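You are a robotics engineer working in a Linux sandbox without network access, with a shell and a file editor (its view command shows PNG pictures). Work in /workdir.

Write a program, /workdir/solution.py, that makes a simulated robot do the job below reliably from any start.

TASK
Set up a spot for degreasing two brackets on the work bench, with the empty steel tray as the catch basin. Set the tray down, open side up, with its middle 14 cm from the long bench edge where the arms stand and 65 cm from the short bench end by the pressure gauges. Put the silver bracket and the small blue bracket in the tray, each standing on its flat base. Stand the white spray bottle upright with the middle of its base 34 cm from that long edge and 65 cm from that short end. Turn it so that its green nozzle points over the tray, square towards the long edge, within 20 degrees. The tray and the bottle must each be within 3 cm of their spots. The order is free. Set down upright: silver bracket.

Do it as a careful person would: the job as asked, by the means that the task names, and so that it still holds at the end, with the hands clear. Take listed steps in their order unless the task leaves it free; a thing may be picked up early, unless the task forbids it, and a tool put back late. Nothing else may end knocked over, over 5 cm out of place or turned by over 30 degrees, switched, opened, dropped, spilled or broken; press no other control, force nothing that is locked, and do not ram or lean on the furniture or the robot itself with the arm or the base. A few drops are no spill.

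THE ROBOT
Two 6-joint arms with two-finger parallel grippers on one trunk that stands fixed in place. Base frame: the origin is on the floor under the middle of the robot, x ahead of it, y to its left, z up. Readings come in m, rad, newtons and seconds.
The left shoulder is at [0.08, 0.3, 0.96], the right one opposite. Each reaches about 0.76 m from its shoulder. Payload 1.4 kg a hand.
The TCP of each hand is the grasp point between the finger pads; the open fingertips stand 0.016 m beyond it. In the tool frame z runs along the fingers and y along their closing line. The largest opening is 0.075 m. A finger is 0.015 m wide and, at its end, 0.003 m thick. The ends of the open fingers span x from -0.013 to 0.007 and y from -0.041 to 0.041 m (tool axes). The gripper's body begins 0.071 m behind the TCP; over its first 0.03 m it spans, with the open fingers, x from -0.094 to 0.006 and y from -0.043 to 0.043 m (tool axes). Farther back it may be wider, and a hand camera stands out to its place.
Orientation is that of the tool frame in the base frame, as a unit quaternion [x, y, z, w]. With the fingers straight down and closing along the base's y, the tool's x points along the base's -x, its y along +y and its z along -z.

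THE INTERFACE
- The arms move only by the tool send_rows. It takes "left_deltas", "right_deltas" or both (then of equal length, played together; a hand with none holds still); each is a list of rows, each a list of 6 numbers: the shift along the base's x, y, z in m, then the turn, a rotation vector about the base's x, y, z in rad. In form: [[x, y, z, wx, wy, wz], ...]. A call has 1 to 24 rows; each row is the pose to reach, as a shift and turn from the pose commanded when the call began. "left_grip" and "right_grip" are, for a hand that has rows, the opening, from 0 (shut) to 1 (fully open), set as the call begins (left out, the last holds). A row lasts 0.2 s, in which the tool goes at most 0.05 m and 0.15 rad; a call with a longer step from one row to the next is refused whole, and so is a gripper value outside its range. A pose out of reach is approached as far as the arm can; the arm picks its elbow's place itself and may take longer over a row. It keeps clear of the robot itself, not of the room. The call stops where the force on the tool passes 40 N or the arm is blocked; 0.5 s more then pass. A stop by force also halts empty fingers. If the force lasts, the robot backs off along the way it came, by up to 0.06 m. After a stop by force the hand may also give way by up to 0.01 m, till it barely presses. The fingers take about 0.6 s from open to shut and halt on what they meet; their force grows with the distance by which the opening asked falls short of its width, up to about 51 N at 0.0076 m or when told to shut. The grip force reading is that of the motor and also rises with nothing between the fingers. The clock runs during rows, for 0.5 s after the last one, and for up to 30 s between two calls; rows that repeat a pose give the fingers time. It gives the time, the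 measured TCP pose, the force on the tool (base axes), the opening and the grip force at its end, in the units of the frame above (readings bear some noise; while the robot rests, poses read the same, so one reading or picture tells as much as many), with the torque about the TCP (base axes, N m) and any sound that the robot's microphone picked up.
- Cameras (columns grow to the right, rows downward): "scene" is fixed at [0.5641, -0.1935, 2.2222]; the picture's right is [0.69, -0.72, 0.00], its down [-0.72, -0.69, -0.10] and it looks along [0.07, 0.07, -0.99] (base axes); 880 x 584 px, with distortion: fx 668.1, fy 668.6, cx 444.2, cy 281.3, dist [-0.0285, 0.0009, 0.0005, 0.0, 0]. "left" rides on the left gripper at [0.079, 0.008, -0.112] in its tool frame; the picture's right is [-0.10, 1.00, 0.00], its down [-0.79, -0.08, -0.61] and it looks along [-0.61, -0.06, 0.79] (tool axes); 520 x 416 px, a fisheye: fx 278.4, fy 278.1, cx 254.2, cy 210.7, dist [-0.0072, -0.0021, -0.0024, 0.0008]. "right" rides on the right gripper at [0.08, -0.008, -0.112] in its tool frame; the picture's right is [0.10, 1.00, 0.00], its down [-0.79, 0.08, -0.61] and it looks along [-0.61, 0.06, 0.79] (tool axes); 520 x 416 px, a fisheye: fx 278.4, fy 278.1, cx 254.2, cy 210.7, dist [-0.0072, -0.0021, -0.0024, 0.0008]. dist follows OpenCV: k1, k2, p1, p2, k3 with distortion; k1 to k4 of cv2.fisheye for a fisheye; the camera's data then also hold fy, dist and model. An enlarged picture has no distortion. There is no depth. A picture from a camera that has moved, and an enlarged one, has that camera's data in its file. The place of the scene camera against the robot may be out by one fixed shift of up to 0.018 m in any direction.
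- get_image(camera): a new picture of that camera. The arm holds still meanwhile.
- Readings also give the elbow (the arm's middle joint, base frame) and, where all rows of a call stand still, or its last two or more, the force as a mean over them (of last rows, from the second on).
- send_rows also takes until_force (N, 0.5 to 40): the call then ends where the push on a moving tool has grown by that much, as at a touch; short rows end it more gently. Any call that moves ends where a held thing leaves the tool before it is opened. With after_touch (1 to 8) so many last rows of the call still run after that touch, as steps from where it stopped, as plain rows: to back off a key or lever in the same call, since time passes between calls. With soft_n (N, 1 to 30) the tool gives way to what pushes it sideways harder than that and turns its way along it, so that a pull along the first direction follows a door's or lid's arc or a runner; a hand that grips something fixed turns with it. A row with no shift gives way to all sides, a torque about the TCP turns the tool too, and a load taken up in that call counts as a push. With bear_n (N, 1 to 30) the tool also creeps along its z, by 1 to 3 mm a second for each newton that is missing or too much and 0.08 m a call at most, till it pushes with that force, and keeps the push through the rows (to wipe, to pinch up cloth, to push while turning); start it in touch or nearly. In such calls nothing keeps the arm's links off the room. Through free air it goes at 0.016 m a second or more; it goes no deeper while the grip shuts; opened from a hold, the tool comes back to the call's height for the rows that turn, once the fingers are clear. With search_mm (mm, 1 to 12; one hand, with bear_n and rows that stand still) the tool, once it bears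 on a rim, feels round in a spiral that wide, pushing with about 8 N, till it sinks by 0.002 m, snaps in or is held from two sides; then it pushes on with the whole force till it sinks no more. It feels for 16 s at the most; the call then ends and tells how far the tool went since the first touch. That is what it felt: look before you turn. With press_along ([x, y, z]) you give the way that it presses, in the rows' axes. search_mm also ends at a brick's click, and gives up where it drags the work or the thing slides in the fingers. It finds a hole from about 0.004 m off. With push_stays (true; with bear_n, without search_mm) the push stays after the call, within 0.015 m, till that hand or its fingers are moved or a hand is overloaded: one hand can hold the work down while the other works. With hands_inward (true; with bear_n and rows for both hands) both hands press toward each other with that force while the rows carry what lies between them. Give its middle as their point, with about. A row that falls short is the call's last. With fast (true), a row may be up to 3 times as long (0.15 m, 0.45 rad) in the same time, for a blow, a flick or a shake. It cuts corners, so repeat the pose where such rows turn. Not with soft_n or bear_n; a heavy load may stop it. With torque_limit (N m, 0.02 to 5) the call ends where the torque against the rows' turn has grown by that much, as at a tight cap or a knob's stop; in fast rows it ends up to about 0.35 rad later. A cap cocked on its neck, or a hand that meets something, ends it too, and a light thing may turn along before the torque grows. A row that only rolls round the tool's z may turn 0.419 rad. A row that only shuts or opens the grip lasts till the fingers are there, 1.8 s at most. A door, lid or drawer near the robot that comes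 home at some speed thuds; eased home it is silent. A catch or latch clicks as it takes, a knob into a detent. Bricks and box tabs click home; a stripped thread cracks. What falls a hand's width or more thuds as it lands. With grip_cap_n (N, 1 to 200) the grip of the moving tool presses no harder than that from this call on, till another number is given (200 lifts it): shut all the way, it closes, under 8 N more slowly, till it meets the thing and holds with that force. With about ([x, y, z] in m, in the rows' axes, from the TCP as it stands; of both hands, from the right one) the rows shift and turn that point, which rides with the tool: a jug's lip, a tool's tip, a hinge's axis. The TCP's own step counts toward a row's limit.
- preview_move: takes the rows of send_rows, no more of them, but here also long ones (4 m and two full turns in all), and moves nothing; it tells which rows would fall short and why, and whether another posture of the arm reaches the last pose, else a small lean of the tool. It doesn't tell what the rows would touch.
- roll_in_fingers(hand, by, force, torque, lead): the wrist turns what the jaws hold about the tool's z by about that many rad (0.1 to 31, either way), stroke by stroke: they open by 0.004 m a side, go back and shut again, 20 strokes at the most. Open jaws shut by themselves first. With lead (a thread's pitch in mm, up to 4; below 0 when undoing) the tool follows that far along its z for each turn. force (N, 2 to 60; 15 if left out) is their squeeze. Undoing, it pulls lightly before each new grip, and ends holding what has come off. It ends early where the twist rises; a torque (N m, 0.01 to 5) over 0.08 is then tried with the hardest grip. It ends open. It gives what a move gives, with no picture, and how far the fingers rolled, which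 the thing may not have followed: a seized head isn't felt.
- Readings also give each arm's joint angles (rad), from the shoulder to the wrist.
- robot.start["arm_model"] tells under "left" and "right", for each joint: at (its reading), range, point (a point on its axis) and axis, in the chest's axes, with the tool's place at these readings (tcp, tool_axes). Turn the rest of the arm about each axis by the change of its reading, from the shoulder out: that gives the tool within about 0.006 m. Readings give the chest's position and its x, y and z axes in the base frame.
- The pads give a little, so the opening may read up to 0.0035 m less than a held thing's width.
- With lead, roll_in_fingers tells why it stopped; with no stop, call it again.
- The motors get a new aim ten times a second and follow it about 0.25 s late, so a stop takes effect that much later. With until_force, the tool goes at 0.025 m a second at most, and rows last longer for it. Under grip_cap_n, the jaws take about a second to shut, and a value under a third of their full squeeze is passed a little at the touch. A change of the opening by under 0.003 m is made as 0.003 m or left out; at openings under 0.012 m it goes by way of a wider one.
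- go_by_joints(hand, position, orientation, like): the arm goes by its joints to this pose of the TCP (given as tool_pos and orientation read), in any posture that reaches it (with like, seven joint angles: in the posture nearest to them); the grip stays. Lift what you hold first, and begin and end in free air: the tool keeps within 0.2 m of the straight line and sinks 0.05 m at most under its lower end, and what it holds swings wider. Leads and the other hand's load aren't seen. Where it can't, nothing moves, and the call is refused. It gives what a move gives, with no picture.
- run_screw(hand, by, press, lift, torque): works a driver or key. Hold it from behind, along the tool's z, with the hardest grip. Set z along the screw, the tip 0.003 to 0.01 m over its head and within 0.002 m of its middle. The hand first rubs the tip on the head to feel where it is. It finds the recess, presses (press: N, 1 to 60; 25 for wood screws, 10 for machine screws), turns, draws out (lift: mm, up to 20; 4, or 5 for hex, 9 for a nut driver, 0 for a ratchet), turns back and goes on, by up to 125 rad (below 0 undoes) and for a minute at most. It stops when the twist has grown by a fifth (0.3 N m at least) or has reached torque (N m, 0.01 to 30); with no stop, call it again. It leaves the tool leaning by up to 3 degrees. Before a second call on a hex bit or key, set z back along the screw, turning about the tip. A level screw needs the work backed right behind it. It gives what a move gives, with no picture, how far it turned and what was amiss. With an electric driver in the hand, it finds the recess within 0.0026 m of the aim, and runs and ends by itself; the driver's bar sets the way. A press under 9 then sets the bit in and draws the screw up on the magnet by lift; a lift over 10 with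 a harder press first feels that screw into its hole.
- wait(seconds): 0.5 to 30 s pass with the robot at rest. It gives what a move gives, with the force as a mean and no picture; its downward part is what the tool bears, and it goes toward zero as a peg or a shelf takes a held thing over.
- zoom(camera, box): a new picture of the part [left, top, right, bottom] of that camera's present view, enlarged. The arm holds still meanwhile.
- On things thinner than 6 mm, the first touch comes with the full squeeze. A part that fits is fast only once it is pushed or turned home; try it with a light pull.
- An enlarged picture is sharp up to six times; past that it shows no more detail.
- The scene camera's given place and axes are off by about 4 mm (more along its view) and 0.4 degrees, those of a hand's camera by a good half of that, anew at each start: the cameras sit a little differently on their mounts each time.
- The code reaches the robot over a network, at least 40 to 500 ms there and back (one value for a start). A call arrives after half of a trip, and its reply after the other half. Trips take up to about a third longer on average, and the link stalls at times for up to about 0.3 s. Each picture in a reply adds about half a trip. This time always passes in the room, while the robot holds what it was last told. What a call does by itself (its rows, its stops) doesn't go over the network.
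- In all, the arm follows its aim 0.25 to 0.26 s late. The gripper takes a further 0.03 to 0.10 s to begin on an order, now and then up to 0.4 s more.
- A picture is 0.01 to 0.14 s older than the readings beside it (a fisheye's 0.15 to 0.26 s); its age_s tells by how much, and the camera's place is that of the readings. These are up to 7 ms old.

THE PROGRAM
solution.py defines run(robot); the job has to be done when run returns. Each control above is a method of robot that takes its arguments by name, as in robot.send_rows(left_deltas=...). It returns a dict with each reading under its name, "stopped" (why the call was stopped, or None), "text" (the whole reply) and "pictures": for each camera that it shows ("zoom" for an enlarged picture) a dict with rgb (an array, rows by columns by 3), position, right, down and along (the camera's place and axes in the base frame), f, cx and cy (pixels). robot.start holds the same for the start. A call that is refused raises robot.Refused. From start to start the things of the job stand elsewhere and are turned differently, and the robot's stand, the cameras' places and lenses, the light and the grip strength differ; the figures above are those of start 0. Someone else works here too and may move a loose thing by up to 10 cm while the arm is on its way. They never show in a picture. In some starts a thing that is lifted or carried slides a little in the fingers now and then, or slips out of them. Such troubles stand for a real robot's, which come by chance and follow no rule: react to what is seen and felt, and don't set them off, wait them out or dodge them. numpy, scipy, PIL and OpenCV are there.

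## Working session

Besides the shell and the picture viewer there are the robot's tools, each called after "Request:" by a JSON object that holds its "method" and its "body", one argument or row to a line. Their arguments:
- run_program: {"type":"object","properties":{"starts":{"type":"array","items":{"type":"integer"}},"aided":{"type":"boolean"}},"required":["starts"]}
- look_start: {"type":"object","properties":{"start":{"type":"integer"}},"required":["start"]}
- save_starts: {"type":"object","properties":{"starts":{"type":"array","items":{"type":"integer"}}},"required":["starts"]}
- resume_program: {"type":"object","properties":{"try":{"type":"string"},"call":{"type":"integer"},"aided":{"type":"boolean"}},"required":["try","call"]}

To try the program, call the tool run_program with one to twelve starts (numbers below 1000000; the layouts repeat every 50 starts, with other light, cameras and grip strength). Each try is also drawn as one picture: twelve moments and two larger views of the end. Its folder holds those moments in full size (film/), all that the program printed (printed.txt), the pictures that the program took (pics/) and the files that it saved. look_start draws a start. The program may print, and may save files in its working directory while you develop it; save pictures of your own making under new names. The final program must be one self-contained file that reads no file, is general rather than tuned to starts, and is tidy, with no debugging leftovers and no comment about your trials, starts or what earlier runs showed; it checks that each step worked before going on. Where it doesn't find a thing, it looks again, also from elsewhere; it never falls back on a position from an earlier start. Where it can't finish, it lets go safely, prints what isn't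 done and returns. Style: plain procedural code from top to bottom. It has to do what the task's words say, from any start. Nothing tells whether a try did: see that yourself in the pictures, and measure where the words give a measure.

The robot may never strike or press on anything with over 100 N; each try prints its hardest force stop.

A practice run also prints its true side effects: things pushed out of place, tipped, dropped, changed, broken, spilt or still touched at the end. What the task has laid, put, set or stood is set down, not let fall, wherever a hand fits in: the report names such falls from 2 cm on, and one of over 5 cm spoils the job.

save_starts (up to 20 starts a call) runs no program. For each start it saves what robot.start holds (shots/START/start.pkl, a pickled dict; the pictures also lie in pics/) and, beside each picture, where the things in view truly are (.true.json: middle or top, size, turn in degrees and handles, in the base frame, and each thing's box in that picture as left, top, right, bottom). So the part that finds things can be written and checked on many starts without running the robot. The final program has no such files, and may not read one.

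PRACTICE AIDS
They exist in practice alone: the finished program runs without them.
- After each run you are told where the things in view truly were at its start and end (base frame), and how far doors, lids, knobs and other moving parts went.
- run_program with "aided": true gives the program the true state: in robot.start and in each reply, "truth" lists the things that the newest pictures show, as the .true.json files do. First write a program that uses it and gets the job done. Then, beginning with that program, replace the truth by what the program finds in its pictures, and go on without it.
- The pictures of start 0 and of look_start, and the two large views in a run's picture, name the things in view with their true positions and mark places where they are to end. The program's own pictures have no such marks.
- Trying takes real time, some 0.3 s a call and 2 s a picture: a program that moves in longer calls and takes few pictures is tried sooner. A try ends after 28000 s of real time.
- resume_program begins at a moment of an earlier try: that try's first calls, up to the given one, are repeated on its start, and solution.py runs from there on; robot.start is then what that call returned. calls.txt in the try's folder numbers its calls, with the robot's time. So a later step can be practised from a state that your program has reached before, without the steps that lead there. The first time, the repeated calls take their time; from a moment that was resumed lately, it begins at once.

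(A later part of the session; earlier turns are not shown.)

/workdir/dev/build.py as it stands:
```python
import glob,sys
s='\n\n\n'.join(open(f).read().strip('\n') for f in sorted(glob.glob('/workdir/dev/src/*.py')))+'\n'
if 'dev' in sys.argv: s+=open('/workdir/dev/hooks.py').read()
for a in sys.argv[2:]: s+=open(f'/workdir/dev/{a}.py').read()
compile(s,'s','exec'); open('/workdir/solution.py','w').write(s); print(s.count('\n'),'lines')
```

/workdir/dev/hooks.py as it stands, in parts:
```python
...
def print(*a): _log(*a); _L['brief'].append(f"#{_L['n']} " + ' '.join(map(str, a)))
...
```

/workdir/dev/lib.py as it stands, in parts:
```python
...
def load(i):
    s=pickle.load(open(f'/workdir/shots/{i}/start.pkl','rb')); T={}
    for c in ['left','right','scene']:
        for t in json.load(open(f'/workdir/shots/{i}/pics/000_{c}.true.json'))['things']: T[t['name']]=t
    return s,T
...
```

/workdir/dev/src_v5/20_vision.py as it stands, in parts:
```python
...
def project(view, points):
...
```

Request:
{"method": "run_program", "body": {
  "starts": [40,41,42,43,44,45,46,47,48,49]
}}

```text
start 40: the program ran to its end; ended at 418 s after 334 calls; force stops 0; side effects: none; picture: runs/029_start40/film.png
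truly, at the start (base frame, m): steel parts tray middle [0.803, 0.08, 0.911], turned -90.0 degrees; work bench front top [0.61, -0.18, 0.9], turned -90.0 degrees; plain bracket middle [0.557, 0.226, 0.919], turned -5.0 degrees; parts tray top [0.803, 0.08, 0.903], turned -90.0 degrees; small blue bracket middle [0.584, 0.098, 0.919], turned 51.0 degrees; spray bottle middle [0.532, -0.166, 1.035], turned 50.0 degrees; work bench top [1.0, -0.53, 0.9], turned -90.0 degrees; hose offcut middle [0.725, 0.38, 0.905], turned -90.0 degrees
truly, at the end (base frame, m): steel parts tray middle [0.626, -0.355, 0.911], turned -90.0 degrees; work bench front top [0.61, -0.18, 0.9], turned -90.0 degrees; plain bracket middle [0.625, -0.309, 0.923], turned 0.0 degrees; parts tray top [0.626, -0.355, 0.903], turned -90.0 degrees; small blue bracket middle [0.622, -0.4, 0.923], turned 0.0 degrees; spray bottle middle [0.804, -0.358, 1.035], turned 1.0 degrees; work bench top [1.0, -0.53, 0.9], turned -90.0 degrees
truly, parts that move: spray bottle trigger turns from 0 (shut) to 20 (open) degrees: -0 at the start, -0 to -0 on the way, -0 at the end; air vent button slides from 0 (shut) to 3 (open) mm: -0 at the start, -0 to -0 on the way, -0 at the end; air start button slides from 0 (shut) to 3 (open) mm: -0 at the start, -0 to -0 on the way, -0 at the end; lift platen slides from 0 (shut) to 100 (open) mm: 100 at the start, 100 to 100 on the way, 100 at the end; pusher slides from 0 (shut) to 112 (open) mm: 0 at the start, 0 to 0 on the way, 0 at the end; lift lever turns from -25 (shut) to 25 (open) degrees: 25 at the start, 25 to 25 on the way, 25 at the end; clamp jaw slides from 0 (shut) to 58 (open) mm: 0 at the start, 0 to 0 on the way, 0 at the end
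The silver bracket wasn't set down as planned: the hand camera doesn't show it where it was.
The job is done.

start 41: the program ran to its end; ended at 296 s after 210 calls; force stops 0; side effects: none; picture: runs/029_start41/film.png
truly, at the start (base frame, m): steel parts tray middle [0.673, 0.288, 0.911], turned -90.0 degrees; work bench front top [0.51, -0.03, 0.9], turned -90.0 degrees; plain bracket middle [0.56, 0.224, 0.919], turned 97.0 degrees; parts tray top [0.673, 0.288, 0.903], turned -90.0 degrees; small blue bracket middle [0.476, 0.23, 0.919], turned 144.0 degrees; spray bottle middle [0.534, -0.008, 1.035], turned 50.0 degrees; work bench top [0.9, -0.38, 0.9], turned -90.0 degrees; hose offcut middle [0.606, 0.53, 0.905], turned -90.0 degrees
truly, at the end (base frame, m): steel parts tray middle [0.522, -0.196, 0.911], turned -90.0 degrees; work bench front top [0.51, -0.03, 0.9], turned -90.0 degrees; plain bracket middle [0.528, -0.238, 0.923], turned 1.0 degrees; parts tray top [0.522, -0.196, 0.903], turned -90.0 degrees; small blue bracket middle [0.514, -0.154, 0.923], turned 151.0 degrees; spray bottle middle [0.714, -0.2, 1.035], turned 2.0 degrees; work bench top [0.9, -0.38, 0.9], turned -90.0 degrees; hose offcut middle [0.606, 0.53, 0.905], turned -90.0 degrees
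truly, parts that move: air vent button slides from 0 (shut) to 3 (open) mm: -0 at the start, -0 to -0 on the way, -0 at the end; air start button slides from 0 (shut) to 3 (open) mm: -0 at the start, -0 to -0 on the way, -0 at the end; lift platen slides from 0 (shut) to 100 (open) mm: 100 at the start, 100 to 100 on the way, 100 at the end; spray bottle trigger turns from 0 (shut) to 20 (open) degrees: -0 at the start, -0 to -0 on the way, -0 at the end; pusher slides from 0 (shut) to 112 (open) mm: 0 at the start, 0 to 0 on the way, 0 at the end; clamp jaw slides from 0 (shut) to 58 (open) mm: 0 at the start, 0 to 0 on the way, 0 at the end
The job is done.

start 42: the program ran to its end; ended at 221 s after 173 calls; force stops 0; side effects: none; picture: runs/029_start42/film.png
truly, at the start (base frame, m): steel parts tray middle [0.727, 0.257, 0.911], turned -90.0 degrees; work bench front top [0.46, -0.03, 0.9], turned -90.0 degrees; plain bracket middle [0.487, 0.268, 0.919], turned -77.0 degrees; parts tray top [0.727, 0.257, 0.903], turned -90.0 degrees; small blue bracket middle [0.394, 0.11, 0.919], turned 180.0 degrees; spray bottle middle [0.443, -0.024, 1.035], turned 50.0 degrees; work bench top [0.85, -0.38, 0.9], turned -90.0 degrees; spray bottle trigger middle [0.42, -0.052, 1.125], turned to -0.0 degrees (shut 0.0, open 20.0); hose offcut middle [0.595, 0.53, 0.905], turned -90.0 degrees
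truly, at the end (base frame, m): steel parts tray middle [0.469, -0.199, 0.911], turned -90.0 degrees; work bench front top [0.46, -0.03, 0.9], turned -90.0 degrees; plain bracket middle [0.467, -0.158, 0.923], turned -29.0 degrees; parts tray top [0.469, -0.199, 0.903], turned -90.0 degrees; small blue bracket middle [0.472, -0.244, 0.923], turned 180.0 degrees; spray bottle middle [0.666, -0.197, 1.035], turned 3.0 degrees; work bench top [0.85, -0.38, 0.9], turned -90.0 degrees; hose offcut middle [0.595, 0.53, 0.905], turned -90.0 degrees; spray bottle trigger middle [0.629, -0.199, 1.125], turned to -0.0 degrees (shut 0.0, open 20.0)
truly, parts that move: spray bottle trigger turns from 0 (shut) to 20 (open) degrees: -0 at the start, -0 to -0 on the way, -0 at the end; air vent button slides from 0 (shut) to 3 (open) mm: -0 at the start, -0 to -0 on the way, -0 at the end; air start button slides from 0 (shut) to 3 (open) mm: -0 at the start, -0 to -0 on the way, -0 at the end; lift platen slides from 0 (shut) to 100 (open) mm: 100 at the start, 100 to 100 on the way, 100 at the end; pusher slides from 0 (shut) to 112 (open) mm: 0 at the start, 0 to 0 on the way, 0 at the end; clamp jaw slides from 0 (shut) to 58 (open) mm: 0 at the start, 0 to 0 on the way, 0 at the end; lift lever turns from -25 (shut) to 25 (open) degrees: 25 at the start, 25 to 25 on the way, 25 at the end
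The job is done.

start 43: the program ran to its end; ended at 261 s after 177 calls; force stops 0; side effects: none; picture: runs/029_start43/film.png
truly, at the start (base frame, m): steel parts tray middle [0.654, 0.167, 0.911], turned -90.0 degrees; work bench front top [0.51, -0.08, 0.9], turned -90.0 degrees; plain bracket middle [0.405, 0.285, 0.919], turned 45.0 degrees; parts tray top [0.654, 0.167, 0.903], turned -90.0 degrees; small blue bracket middle [0.433, 0.189, 0.919], turned -96.0 degrees; spray bottle middle [0.421, -0.062, 1.035], turned 50.0 degrees; work bench top [0.9, -0.43, 0.9], turned -90.0 degrees; hose offcut middle [0.614, 0.48, 0.905], turned -90.0 degrees
truly, at the end (base frame, m): steel parts tray middle [0.523, -0.25, 0.911], turned -105.0 degrees; work bench front top [0.51, -0.08, 0.9], turned -90.0 degrees; plain bracket middle [0.536, -0.204, 0.923], turned -14.0 degrees; parts tray top [0.523, -0.25, 0.903], turned -105.0 degrees; small blue bracket middle [0.51, -0.295, 0.923], turned 166.0 degrees; spray bottle middle [0.721, -0.248, 1.035], turned 2.0 degrees; work bench top [0.9, -0.43, 0.9], turned -90.0 degrees; hose offcut middle [0.614, 0.48, 0.905], turned -90.0 degrees
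truly, parts that move: spray bottle trigger turns from 0 (shut) to 20 (open) degrees: -0 at the start, -0 to -0 on the way, -0 at the end; air vent button slides from 0 (shut) to 3 (open) mm: -0 at the start, -0 to -0 on the way, -0 at the end; air start button slides from 0 (shut) to 3 (open) mm: -0 at the start, -0 to -0 on the way, -0 at the end; lift platen slides from 0 (shut) to 100 (open) mm: 100 at the start, 100 to 100 on the way, 100 at the end; pusher slides from 0 (shut) to 112 (open) mm: 0 at the start, 0 to 0 on the way, 0 at the end; clamp jaw slides from 0 (shut) to 58 (open) mm: 0 at the start, 0 to 0 on the way, 0 at the end; lift lever turns from -25 (shut) to 25 (open) degrees: 25 at the start, 25 to 25 on the way, 25 at the end
The job is done.

start 44: the program ran to its end; ended at 356 s after 248 calls; force stops 0; side effects: none; picture: runs/029_start44/film.png
truly, at the start (base frame, m): steel parts tray middle [0.616, 0.278, 0.911], turned -90.0 degrees; work bench front top [0.51, -0.08, 0.9], turned -90.0 degrees; plain bracket middle [0.428, 0.224, 0.919], turned 67.0 degrees; parts tray top [0.616, 0.278, 0.903], turned -90.0 degrees; small blue bracket middle [0.583, 0.097, 0.919], turned 101.0 degrees; spray bottle middle [0.503, -0.063, 1.035], turned 50.0 degrees; work bench top [0.9, -0.43, 0.9], turned -90.0 degrees; hose offcut middle [0.595, 0.48, 0.905], turned -90.0 degrees
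truly, at the end (base frame, m): steel parts tray middle [0.522, -0.246, 0.911], turned -90.0 degrees; work bench front top [0.51, -0.08, 0.9], turned -90.0 degrees; plain bracket middle [0.528, -0.196, 0.923], turned 1.0 degrees; parts tray top [0.522, -0.246, 0.903], turned -90.0 degrees; small blue bracket middle [0.517, -0.289, 0.923], turned 2.0 degrees; spray bottle middle [0.717, -0.246, 1.035], turned 2.0 degrees; work bench top [0.9, -0.43, 0.9], turned -90.0 degrees; hose offcut middle [0.595, 0.48, 0.905], turned -90.0 degrees
truly, parts that move: spray bottle trigger turns from 0 (shut) to 20 (open) degrees: -0 at the start, -0 to -0 on the way, -0 at the end; air vent button slides from 0 (shut) to 3 (open) mm: -0 at the start, -0 to -0 on the way, -0 at the end; air start button slides from 0 (shut) to 3 (open) mm: -0 at the start, -0 to -0 on the way, -0 at the end; lift platen slides from 0 (shut) to 100 (open) mm: 100 at the start, 100 to 100 on the way, 100 at the end; pusher slides from 0 (shut) to 112 (open) mm: 0 at the start, 0 to 0 on the way, 0 at the end; clamp jaw slides from 0 (shut) to 58 (open) mm: 0 at the start, 0 to 0 on the way, 0 at the end; lift lever turns from -25 (shut) to 25 (open) degrees: 25 at the start, 25 to 25 on the way, 25 at the end
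The job is done.

start 45: the program ran to its end; ended at 392 s after 302 calls; force stops 0; side effects: none; picture: runs/029_start45/film.png
truly, at the start (base frame, m): steel parts tray middle [0.821, 0.17, 0.911], turned -90.0 degrees; work bench front top [0.61, -0.08, 0.9], turned -90.0 degrees; plain bracket middle [0.54, 0.158, 0.919], turned 8.0 degrees; parts tray top [0.821, 0.17, 0.903], turned -90.0 degrees; small blue bracket middle [0.645, 0.154, 0.919], turned -71.0 degrees; spray bottle middle [0.547, -0.002, 1.035], turned 50.0 degrees; work bench top [1.0, -0.43, 0.9], turned -90.0 degrees; hose offcut middle [0.711, 0.48, 0.905], turned -90.0 degrees; spray bottle trigger middle [0.524, -0.03, 1.125], turned to -0.0 degrees (shut 0.0, open 20.0)
truly, at the end (base frame, m): steel parts tray middle [0.624, -0.246, 0.911], turned -90.0 degrees; work bench front top [0.61, -0.08, 0.9], turned -90.0 degrees; plain bracket middle [0.621, -0.289, 0.923], turned 0.0 degrees; parts tray top [0.624, -0.246, 0.903], turned -90.0 degrees; small blue bracket middle [0.622, -0.201, 0.923], turned 0.0 degrees; spray bottle middle [0.801, -0.242, 1.035], turned 1.0 degrees; work bench top [1.0, -0.43, 0.9], turned -90.0 degrees
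truly, parts that move: spray bottle trigger turns from 0 (shut) to 20 (open) degrees: -0 at the start, -0 to -0 on the way, -0 at the end; regulator knob turns from 0 (shut) to 180 (open) degrees: 120 at the start, 120 to 120 on the way, 120 at the end; air start button slides from 0 (shut) to 3 (open) mm: -0 at the start, -0 to -0 on the way, -0 at the end; air vent button slides from 0 (shut) to 3 (open) mm: -0 at the start, -0 to -0 on the way, -0 at the end; lift platen slides from 0 (shut) to 100 (open) mm: 100 at the start, 100 to 100 on the way, 100 at the end; pusher slides from 0 (shut) to 112 (open) mm: 0 at the start, 0 to 0 on the way, 0 at the end; clamp jaw slides from 0 (shut) to 58 (open) mm: 0 at the start, 0 to 0 on the way, 0 at the end; lift lever turns from -25 (shut) to 25 (open) degrees: 25 at the start, 25 to 25 on the way, 25 at the end
The steel tray wasn't set down as planned: the hand camera doesn't show it where it was.
The job is done.

start 46: the program ran to its end; ended at 333 s after 247 calls; force stops 0; side effects: none; picture: runs/029_start46/film.png
truly, at the start (base frame, m): steel parts tray middle [0.627, 0.185, 0.911], turned -90.0 degrees; work bench front top [0.46, -0.13, 0.9], turned -90.0 degrees; plain bracket middle [0.434, 0.246, 0.919], turned 165.0 degrees; parts tray top [0.627, 0.185, 0.903], turned -90.0 degrees; small blue bracket middle [0.415, 0.159, 0.919], turned 8.0 degrees; spray bottle middle [0.566, -0.09, 1.035], turned 50.0 degrees; work bench top [0.85, -0.48, 0.9], turned -90.0 degrees; hose offcut middle [0.597, 0.43, 0.905], turned -90.0 degrees
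truly, at the end (base frame, m): steel parts tray middle [0.471, -0.3, 0.911], turned -91.0 degrees; work bench front top [0.46, -0.13, 0.9], turned -90.0 degrees; plain bracket middle [0.472, -0.254, 0.923], turned 179.0 degrees; parts tray top [0.471, -0.3, 0.903], turned -91.0 degrees; small blue bracket middle [0.469, -0.344, 0.923], turned -1.0 degrees; spray bottle middle [0.659, -0.292, 1.035], turned 2.0 degrees; work bench top [0.85, -0.48, 0.9], turned -90.0 degrees; spray bottle trigger middle [0.623, -0.293, 1.125], turned to -0.0 degrees (shut 0.0, open 20.0); hose offcut middle [0.597, 0.43, 0.905], turned -90.0 degrees
truly, parts that move: spray bottle trigger turns from 0 (shut) to 20 (open) degrees: -0 at the start, -0 to -0 on the way, -0 at the end; air vent button slides from 0 (shut) to 3 (open) mm: -0 at the start, -0 to -0 on the way, -0 at the end; air start button slides from 0 (shut) to 3 (open) mm: -0 at the start, -0 to -0 on the way, -0 at the end; lift platen slides from 0 (shut) to 100 (open) mm: 100 at the start, 100 to 100 on the way, 100 at the end; pusher slides from 0 (shut) to 112 (open) mm: 0 at the start, 0 to 0 on the way, 0 at the end; clamp jaw slides from 0 (shut) to 58 (open) mm: 0 at the start, 0 to 0 on the way, 0 at the end; lift speed knob turns from 0 (shut) to 180 (open) degrees: 90 at the start, 90 to 90 on the way, 90 at the end
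The silver bracket wasn't set down as planned: the hand camera doesn't show it where it was.
The job is done.

start 47: the program ran to its end; ended at 372 s after 284 calls; force stops 0; side effects: none; picture: runs/029_start47/film.png
truly, at the start (base frame, m): steel parts tray middle [0.713, 0.185, 0.911], turned -90.0 degrees; work bench front top [0.46, -0.08, 0.9], turned -90.0 degrees; plain bracket middle [0.442, 0.203, 0.919], turned 6.0 degrees; parts tray top [0.713, 0.185, 0.903], turned -90.0 degrees; small blue bracket middle [0.54, 0.072, 0.919], turned 110.0 degrees; spray bottle middle [0.544, -0.066, 1.035], turned 50.0 degrees; work bench top [0.85, -0.43, 0.9], turned -90.0 degrees; hose offcut middle [0.549, 0.48, 0.905], turned -90.0 degrees; spacer block middle [0.719, 0.35, 0.912], turned -102.0 degrees
truly, at the end (base frame, m): steel parts tray middle [0.471, -0.254, 0.911], turned -91.0 degrees; work bench front top [0.46, -0.08, 0.9], turned -90.0 degrees; plain bracket middle [0.469, -0.296, 0.923], turned -1.0 degrees; parts tray top [0.471, -0.254, 0.903], turned -91.0 degrees; small blue bracket middle [0.47, -0.212, 0.923], turned 134.0 degrees; spray bottle middle [0.667, -0.253, 1.035], turned 0.0 degrees; work bench top [0.85, -0.43, 0.9], turned -90.0 degrees; hose offcut middle [0.549, 0.48, 0.905], turned -90.0 degrees; spray bottle trigger middle [0.631, -0.253, 1.125], turned to -0.0 degrees (shut 0.0, open 20.0)
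truly, parts that move: spray bottle trigger turns from 0 (shut) to 20 (open) degrees: -0 at the start, -0 to -0 on the way, -0 at the end; air vent button slides from 0 (shut) to 3 (open) mm: -0 at the start, -0 to -0 on the way, -0 at the end; air start button slides from 0 (shut) to 3 (open) mm: -0 at the start, -0 to -0 on the way, -0 at the end; lift platen slides from 0 (shut) to 100 (open) mm: 100 at the start, 100 to 100 on the way, 100 at the end; clamp jaw slides from 0 (shut) to 58 (open) mm: 0 at the start, 0 to 0 on the way, 0 at the end; lift lever turns from -25 (shut) to 25 (open) degrees: 25 at the start, 25 to 25 on the way, 25 at the end; pusher slides from 0 (shut) to 112 (open) mm: 0 at the start, 0 to 0 on the way, 0 at the end
The silver bracket wasn't set down as planned: the hand camera doesn't show it where it was.
The job is done.

start 48: the program ran to its end; ended at 258 s after 171 calls; force stops 0; side effects: none; picture: runs/029_start48/film.png
truly, at the start (base frame, m): steel parts tray middle [0.706, 0.236, 0.911], turned -90.0 degrees; work bench front top [0.51, -0.08, 0.9], turned -90.0 degrees; plain bracket middle [0.443, 0.287, 0.919], turned -15.0 degrees; parts tray top [0.706, 0.236, 0.903], turned -90.0 degrees; small blue bracket middle [0.52, 0.089, 0.919], turned 38.0 degrees; spray bottle middle [0.629, -0.074, 1.035], turned 50.0 degrees; work bench top [0.9, -0.43, 0.9], turned -90.0 degrees; hose offcut middle [0.638, 0.48, 0.905], turned -90.0 degrees; spray bottle trigger middle [0.606, -0.102, 1.125], turned to -0.0 degrees (shut 0.0, open 20.0)
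truly, at the end (base frame, m): steel parts tray middle [0.519, -0.243, 0.911], turned -90.0 degrees; work bench front top [0.51, -0.08, 0.9], turned -90.0 degrees; plain bracket middle [0.514, -0.2, 0.923], turned -30.0 degrees; parts tray top [0.519, -0.243, 0.903], turned -90.0 degrees; small blue bracket middle [0.523, -0.289, 0.923], turned 0.0 degrees; spray bottle middle [0.717, -0.245, 1.035], turned 1.0 degrees; work bench top [0.9, -0.43, 0.9], turned -90.0 degrees; hose offcut middle [0.638, 0.48, 0.905], turned -90.0 degrees
truly, parts that move: spray bottle trigger turns from 0 (shut) to 20 (open) degrees: -0 at the start, -0 to -0 on the way, -0 at the end; air vent button slides from 0 (shut) to 3 (open) mm: -0 at the start, -0 to -0 on the way, -0 at the end; air start button slides from 0 (shut) to 3 (open) mm: -0 at the start, -0 to -0 on the way, -0 at the end; lift platen slides from 0 (shut) to 100 (open) mm: 100 at the start, 100 to 100 on the way, 100 at the end; pusher slides from 0 (shut) to 112 (open) mm: 0 at the start, 0 to 0 on the way, 0 at the end; clamp jaw slides from 0 (shut) to 58 (open) mm: 0 at the start, 0 to 0 on the way, 0 at the end; lift lever turns from -25 (shut) to 25 (open) degrees: 25 at the start, 25 to 25 on the way, 25 at the end; lift speed knob turns from 0 (shut) to 180 (open) degrees: 90 at the start, 90 to 90 on the way, 90 at the end
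The job is done.

start 49: the program ran to its end; ended at 341 s after 225 calls; force stops 0; side effects: none; picture: runs/029_start49/film.png
truly, at the start (base frame, m): steel parts tray middle [0.632, 0.262, 0.911], turned -90.0 degrees; work bench front top [0.46, -0.03, 0.9], turned -90.0 degrees; plain bracket middle [0.366, 0.258, 0.919], turned -38.0 degrees; parts tray top [0.632, 0.262, 0.903], turned -90.0 degrees; small blue bracket middle [0.478, 0.277, 0.919], turned 138.0 degrees; spray bottle middle [0.455, 0.058, 1.035], turned 50.0 degrees; work bench top [0.85, -0.38, 0.9], turned -90.0 degrees; spray bottle trigger middle [0.432, 0.03, 1.125], turned to -0.0 degrees (shut 0.0, open 20.0); hose offcut middle [0.572, 0.53, 0.905], turned -90.0 degrees
truly, at the end (base frame, m): steel parts tray middle [0.467, -0.197, 0.911], turned -90.0 degrees; work bench front top [0.46, -0.03, 0.9], turned -90.0 degrees; plain bracket middle [0.47, -0.157, 0.923], turned -32.0 degrees; parts tray top [0.467, -0.197, 0.903], turned -90.0 degrees; small blue bracket middle [0.465, -0.242, 0.923], turned -180.0 degrees; spray bottle middle [0.665, -0.192, 1.035], turned 2.0 degrees; work bench top [0.85, -0.38, 0.9], turned -90.0 degrees; hose offcut middle [0.572, 0.53, 0.905], turned -90.0 degrees; spray bottle trigger middle [0.628, -0.194, 1.125], turned to -0.0 degrees (shut 0.0, open 20.0)
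truly, parts that move: spray bottle trigger turns from 0 (shut) to 20 (open) degrees: -0 at the start, -0 to -0 on the way, -0 at the end; air vent button slides from 0 (shut) to 3 (open) mm: -0 at the start, -0 to -0 on the way, -0 at the end; air start button slides from 0 (shut) to 3 (open) mm: -0 at the start, -0 to -0 on the way, -0 at the end; lift platen slides from 0 (shut) to 100 (open) mm: 100 at the start, 100 to 100 on the way, 100 at the end; pusher slides from 0 (shut) to 112 (open) mm: 0 at the start, 0 to 0 on the way, 0 at the end; clamp jaw slides from 0 (shut) to 58 (open) mm: 0 at the start, 0 to 0 on the way, 0 at the end; lift lever turns from -25 (shut) to 25 (open) degrees: 25 at the start, 25 to 25 on the way, 25 at the end
The steel tray wasn't set down as planned: stopped in row 4 (left hand): the held thing left the tool; the commanded pose is now the measured one.
The job is done.
```

```bash
cd /workdir/dev; cp ../solution.py final_v5.py; ls ../runs/029_start40 ../runs/029_start40/film; python - <<'E'
import numpy as np, cv2, glob
R={40:((.61,-.18),(.626,-.355,-90),(.625,-.309,0),(.622,-.4,0),(.804,-.358,1)),
41:((.51,-.03),(.522,-.196,-90),(.528,-.238,1),(.514,-.154,151),(.714,-.2,2)),
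42:((.46,-.03),(.469,-.199,-90),(.467,-.158,-29),(.472,-.244,180),(.666,-.197,3)),
43:((.51,-.08),(.523,-.25,-105),(.536,-.204,-14),(.51,-.295,166),(.721,-.248,2)),
44:((.51,-.08),(.522,-.246,-90),(.528,-.196,1),(.517,-.289,2),(.717,-.246,2)),
45:((.61,-.08),(.624,-.246,-90),(.621,-.289,0),(.622,-.201,0),(.801,-.242,1)),
46:((.46,-.13),(.471,-.3,-91),(.472,-.254,179),(.469,-.344,-1),(.659,-.292,2)),
47:((.46,-.08),(.471,-.254,-91),(.469,-.296,-1),(.47,-.212,134),(.667,-.253,0)),
48:((.51,-.08),(.519,-.243,-90),(.514,-.2,-30),(.523,-.289,0),(.717,-.245,1)),
49:((.46,-.03),(.467,-.197,-90),(.47,-.157,-32),(.465,-.242,-180),(.665,-.192,2))}
rot=lambda a:np.array([[np.cos(np.radians(a)),-np.sin(np.radians(a))],[np.sin(np.radians(a)),np.cos(np.radians(a))]])
for s,(f,t,a,b,bo) in R.items():
    c=np.array([(x,y) for x in(-.035,.035) for y in(-.014,.014)])
    room=min(((.096,.0585)-abs((c@rot(k[2]).T+k[:2]-np.array(t[:2]))@rot(t[2]))).min() for k in(a,b))
    print(s,'tray %.0f mm'%(1e3*np.hypot(t[0]-f[0]-.01,t[1]-f[1]+.17)),'bottle %.0f mm'%(1e3*np.hypot(bo[0]+.003-f[0]-.21,bo[1]-f[1]+.17)),bo[2],'deg','wall room %.0f mm'%(room*1e3))
ims=[]
for s in R:
    m=cv2.imread(f'/workdir/runs/029_start{s}/film.png'); f=sorted(glob.glob(f'/workdir/runs/029_start{s}/film/*'))
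    im=cv2.imread([x for x in f if 'end' not in x][-1]); im=cv2.resize(im,(480,int(480*im.shape[0]/im.shape[1])),interpolation=cv2.INTER_AREA); im=cv2.resize(im,(480,320)); cv2.putText(im,str(s),(5,25),0,.9,(255,255,255),2); ims.append(im)
ims+= [np.zeros_like(ims[0])]*2
cv2.imwrite('a.jpg',np.vstack([np.hstack(ims[i:i+3]) for i in range(0,12,3)]),[1,92])
E
```

```text
../runs/029_start40:
calls.txt
film
film.png
pics
printed.txt
solution.py

../runs/029_start40/film:
00_0s.png
01_13s.png
02_50s.png
03_73s.png
04_97s.png
05_136s.png
06_168s.png
07_223s.png
08_266s.png
09_309s.png
10_407s.png
11_418s.png
40 tray 8 mm bottle 15 mm 1 deg wall room 19 mm
41 tray 4 mm bottle 3 mm 2 deg wall room 13 mm
42 tray 1 mm bottle 3 mm 3 deg wall room 19 mm
43 tray 3 mm bottle 4 mm 2 deg wall room 22 mm
44 tray 4 mm bottle 4 mm 2 deg wall room 17 mm
45 tray 6 mm bottle 18 mm 1 deg wall room 20 mm
46 tray 1 mm bottle 11 mm 2 deg wall room 22 mm
47 tray 4 mm bottle 3 mm 0 deg wall room 19 mm
48 tray 7 mm bottle 5 mm 1 deg wall room 16 mm
49 tray 4 mm bottle 8 mm 2 deg wall room 18 mm
```

View /workdir/dev/a.jpg

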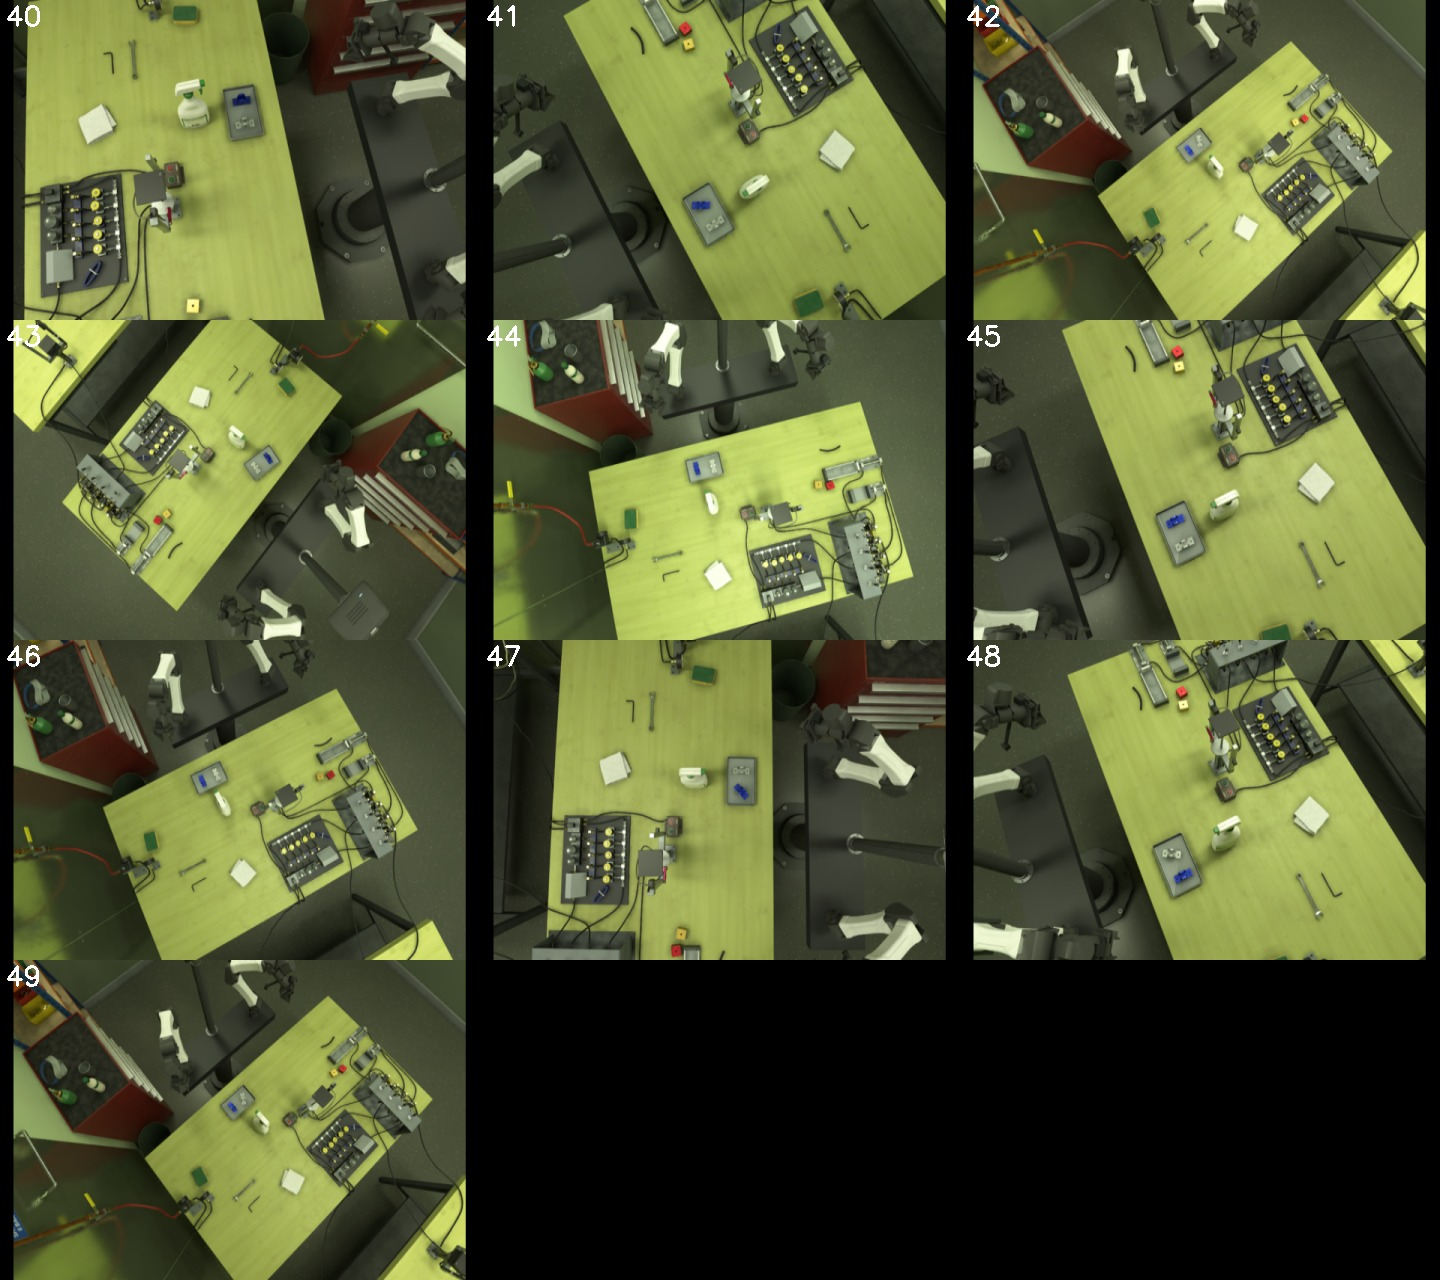

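```bash
cd /workdir/dev; python - <<'E'
import numpy as np, cv2, glob, os, json
rows=[]
for s in (40,45,46,47):
    fs=sorted(glob.glob(f'/workdir/runs/029_start{s}/pics/*_scene.png'))
    print(s,[os.path.basename(f)[:3] for f in fs])
    from lib import project, pose
    c=json.load(open(fs[0][:-3]+'json'))
    v={k:(np.array(c[k]) if isinstance(c[k],list) else c[k]) for k in c}
    ims=[]
    for f in fs[-9:]:
        im=cv2.imread(f)
        X,Y=np.meshgrid(np.arange(.92,.3,-.0025),np.arange(.42,-.0,-.0025) - (0.1 if s in(40,) else 0.04),indexing='ij')
        p=project(v,np.stack([X,Y,0*X+.91],-1).reshape(-1,3)).reshape(*X.shape,2).astype(np.float32)
        m=cv2.remap(im,p[...,0],p[...,1],cv2.INTER_LINEAR)[:248,:168].copy(); cv2.putText(m,f'{s}:{os.path.basename(f)[:3]}',(2,240),0,.5,(255,255,255),1); ims.append(m)
    ims+=[np.zeros_like(ims[0])]*(9-len(ims)); rows.append(np.hstack(ims))
cv2.imwrite('a.jpg',np.vstack(rows),[1,92])
E
```

```text
40 ['000', '004', '005', '020', '060', '085', '145', '184', '221', '259', '273', '323', '367']
45 ['000', '004', '005', '020', '062', '078', '137', '181', '216', '256', '297', '334']
46 ['000', '004', '005', '044', '087', '124', '178', '192', '242', '279']
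47 ['000', '004', '005', '019', '059', '077', '136', '183', '225', '262', '313']
```

View /workdir/dev/a.jpg

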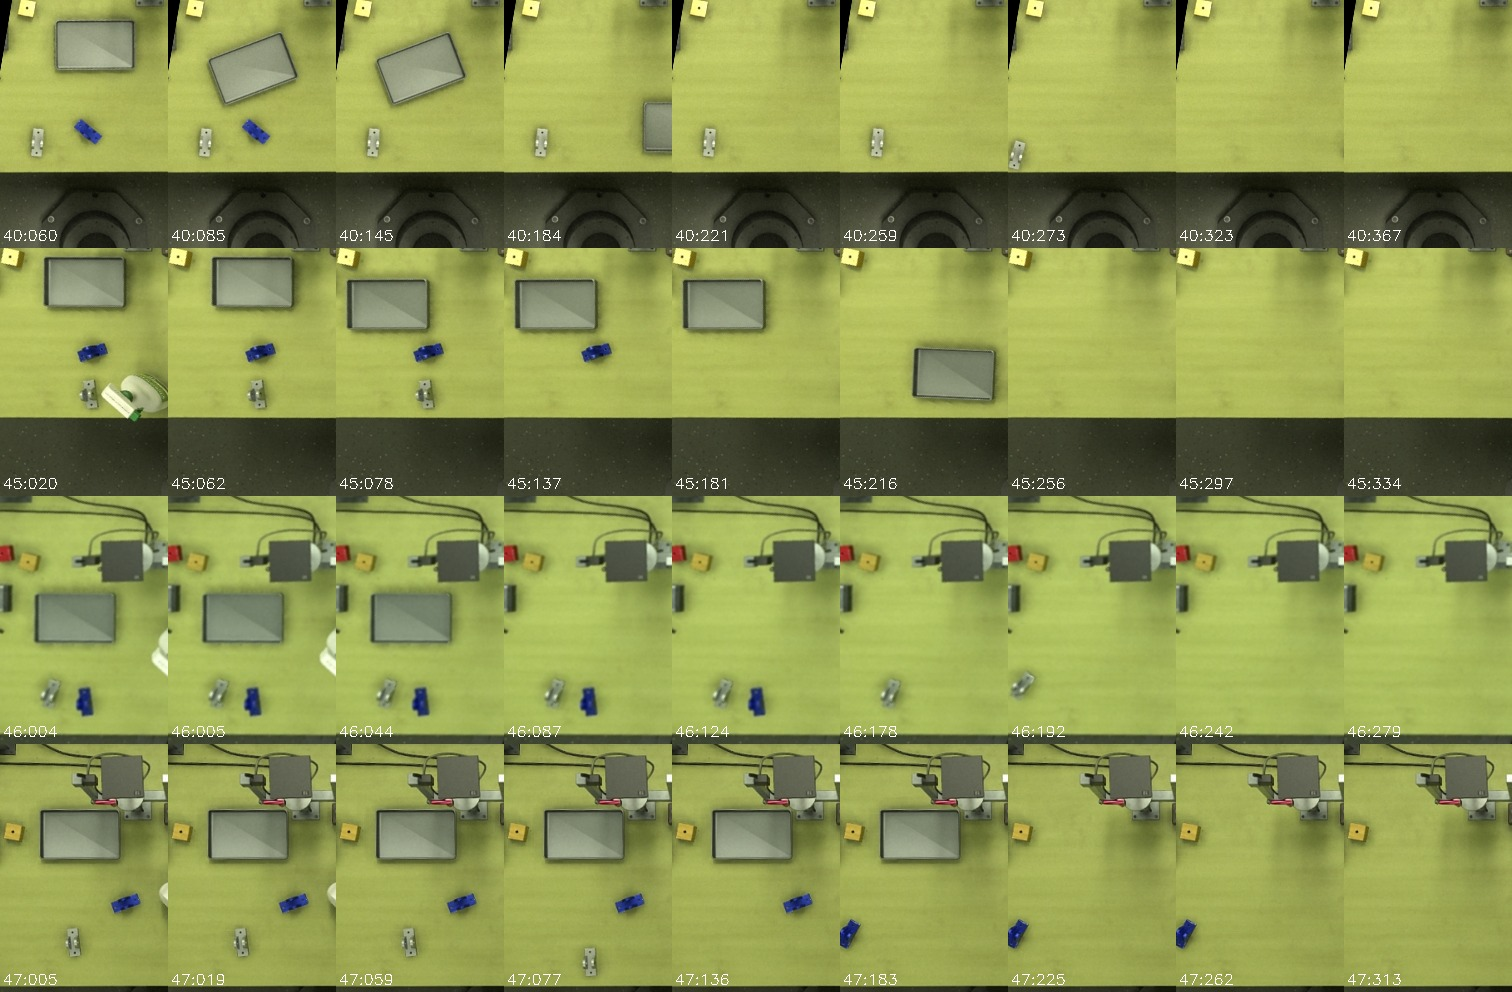

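```bash
cd /workdir/dev; python build.py dev
```

```text
1825 lines
```

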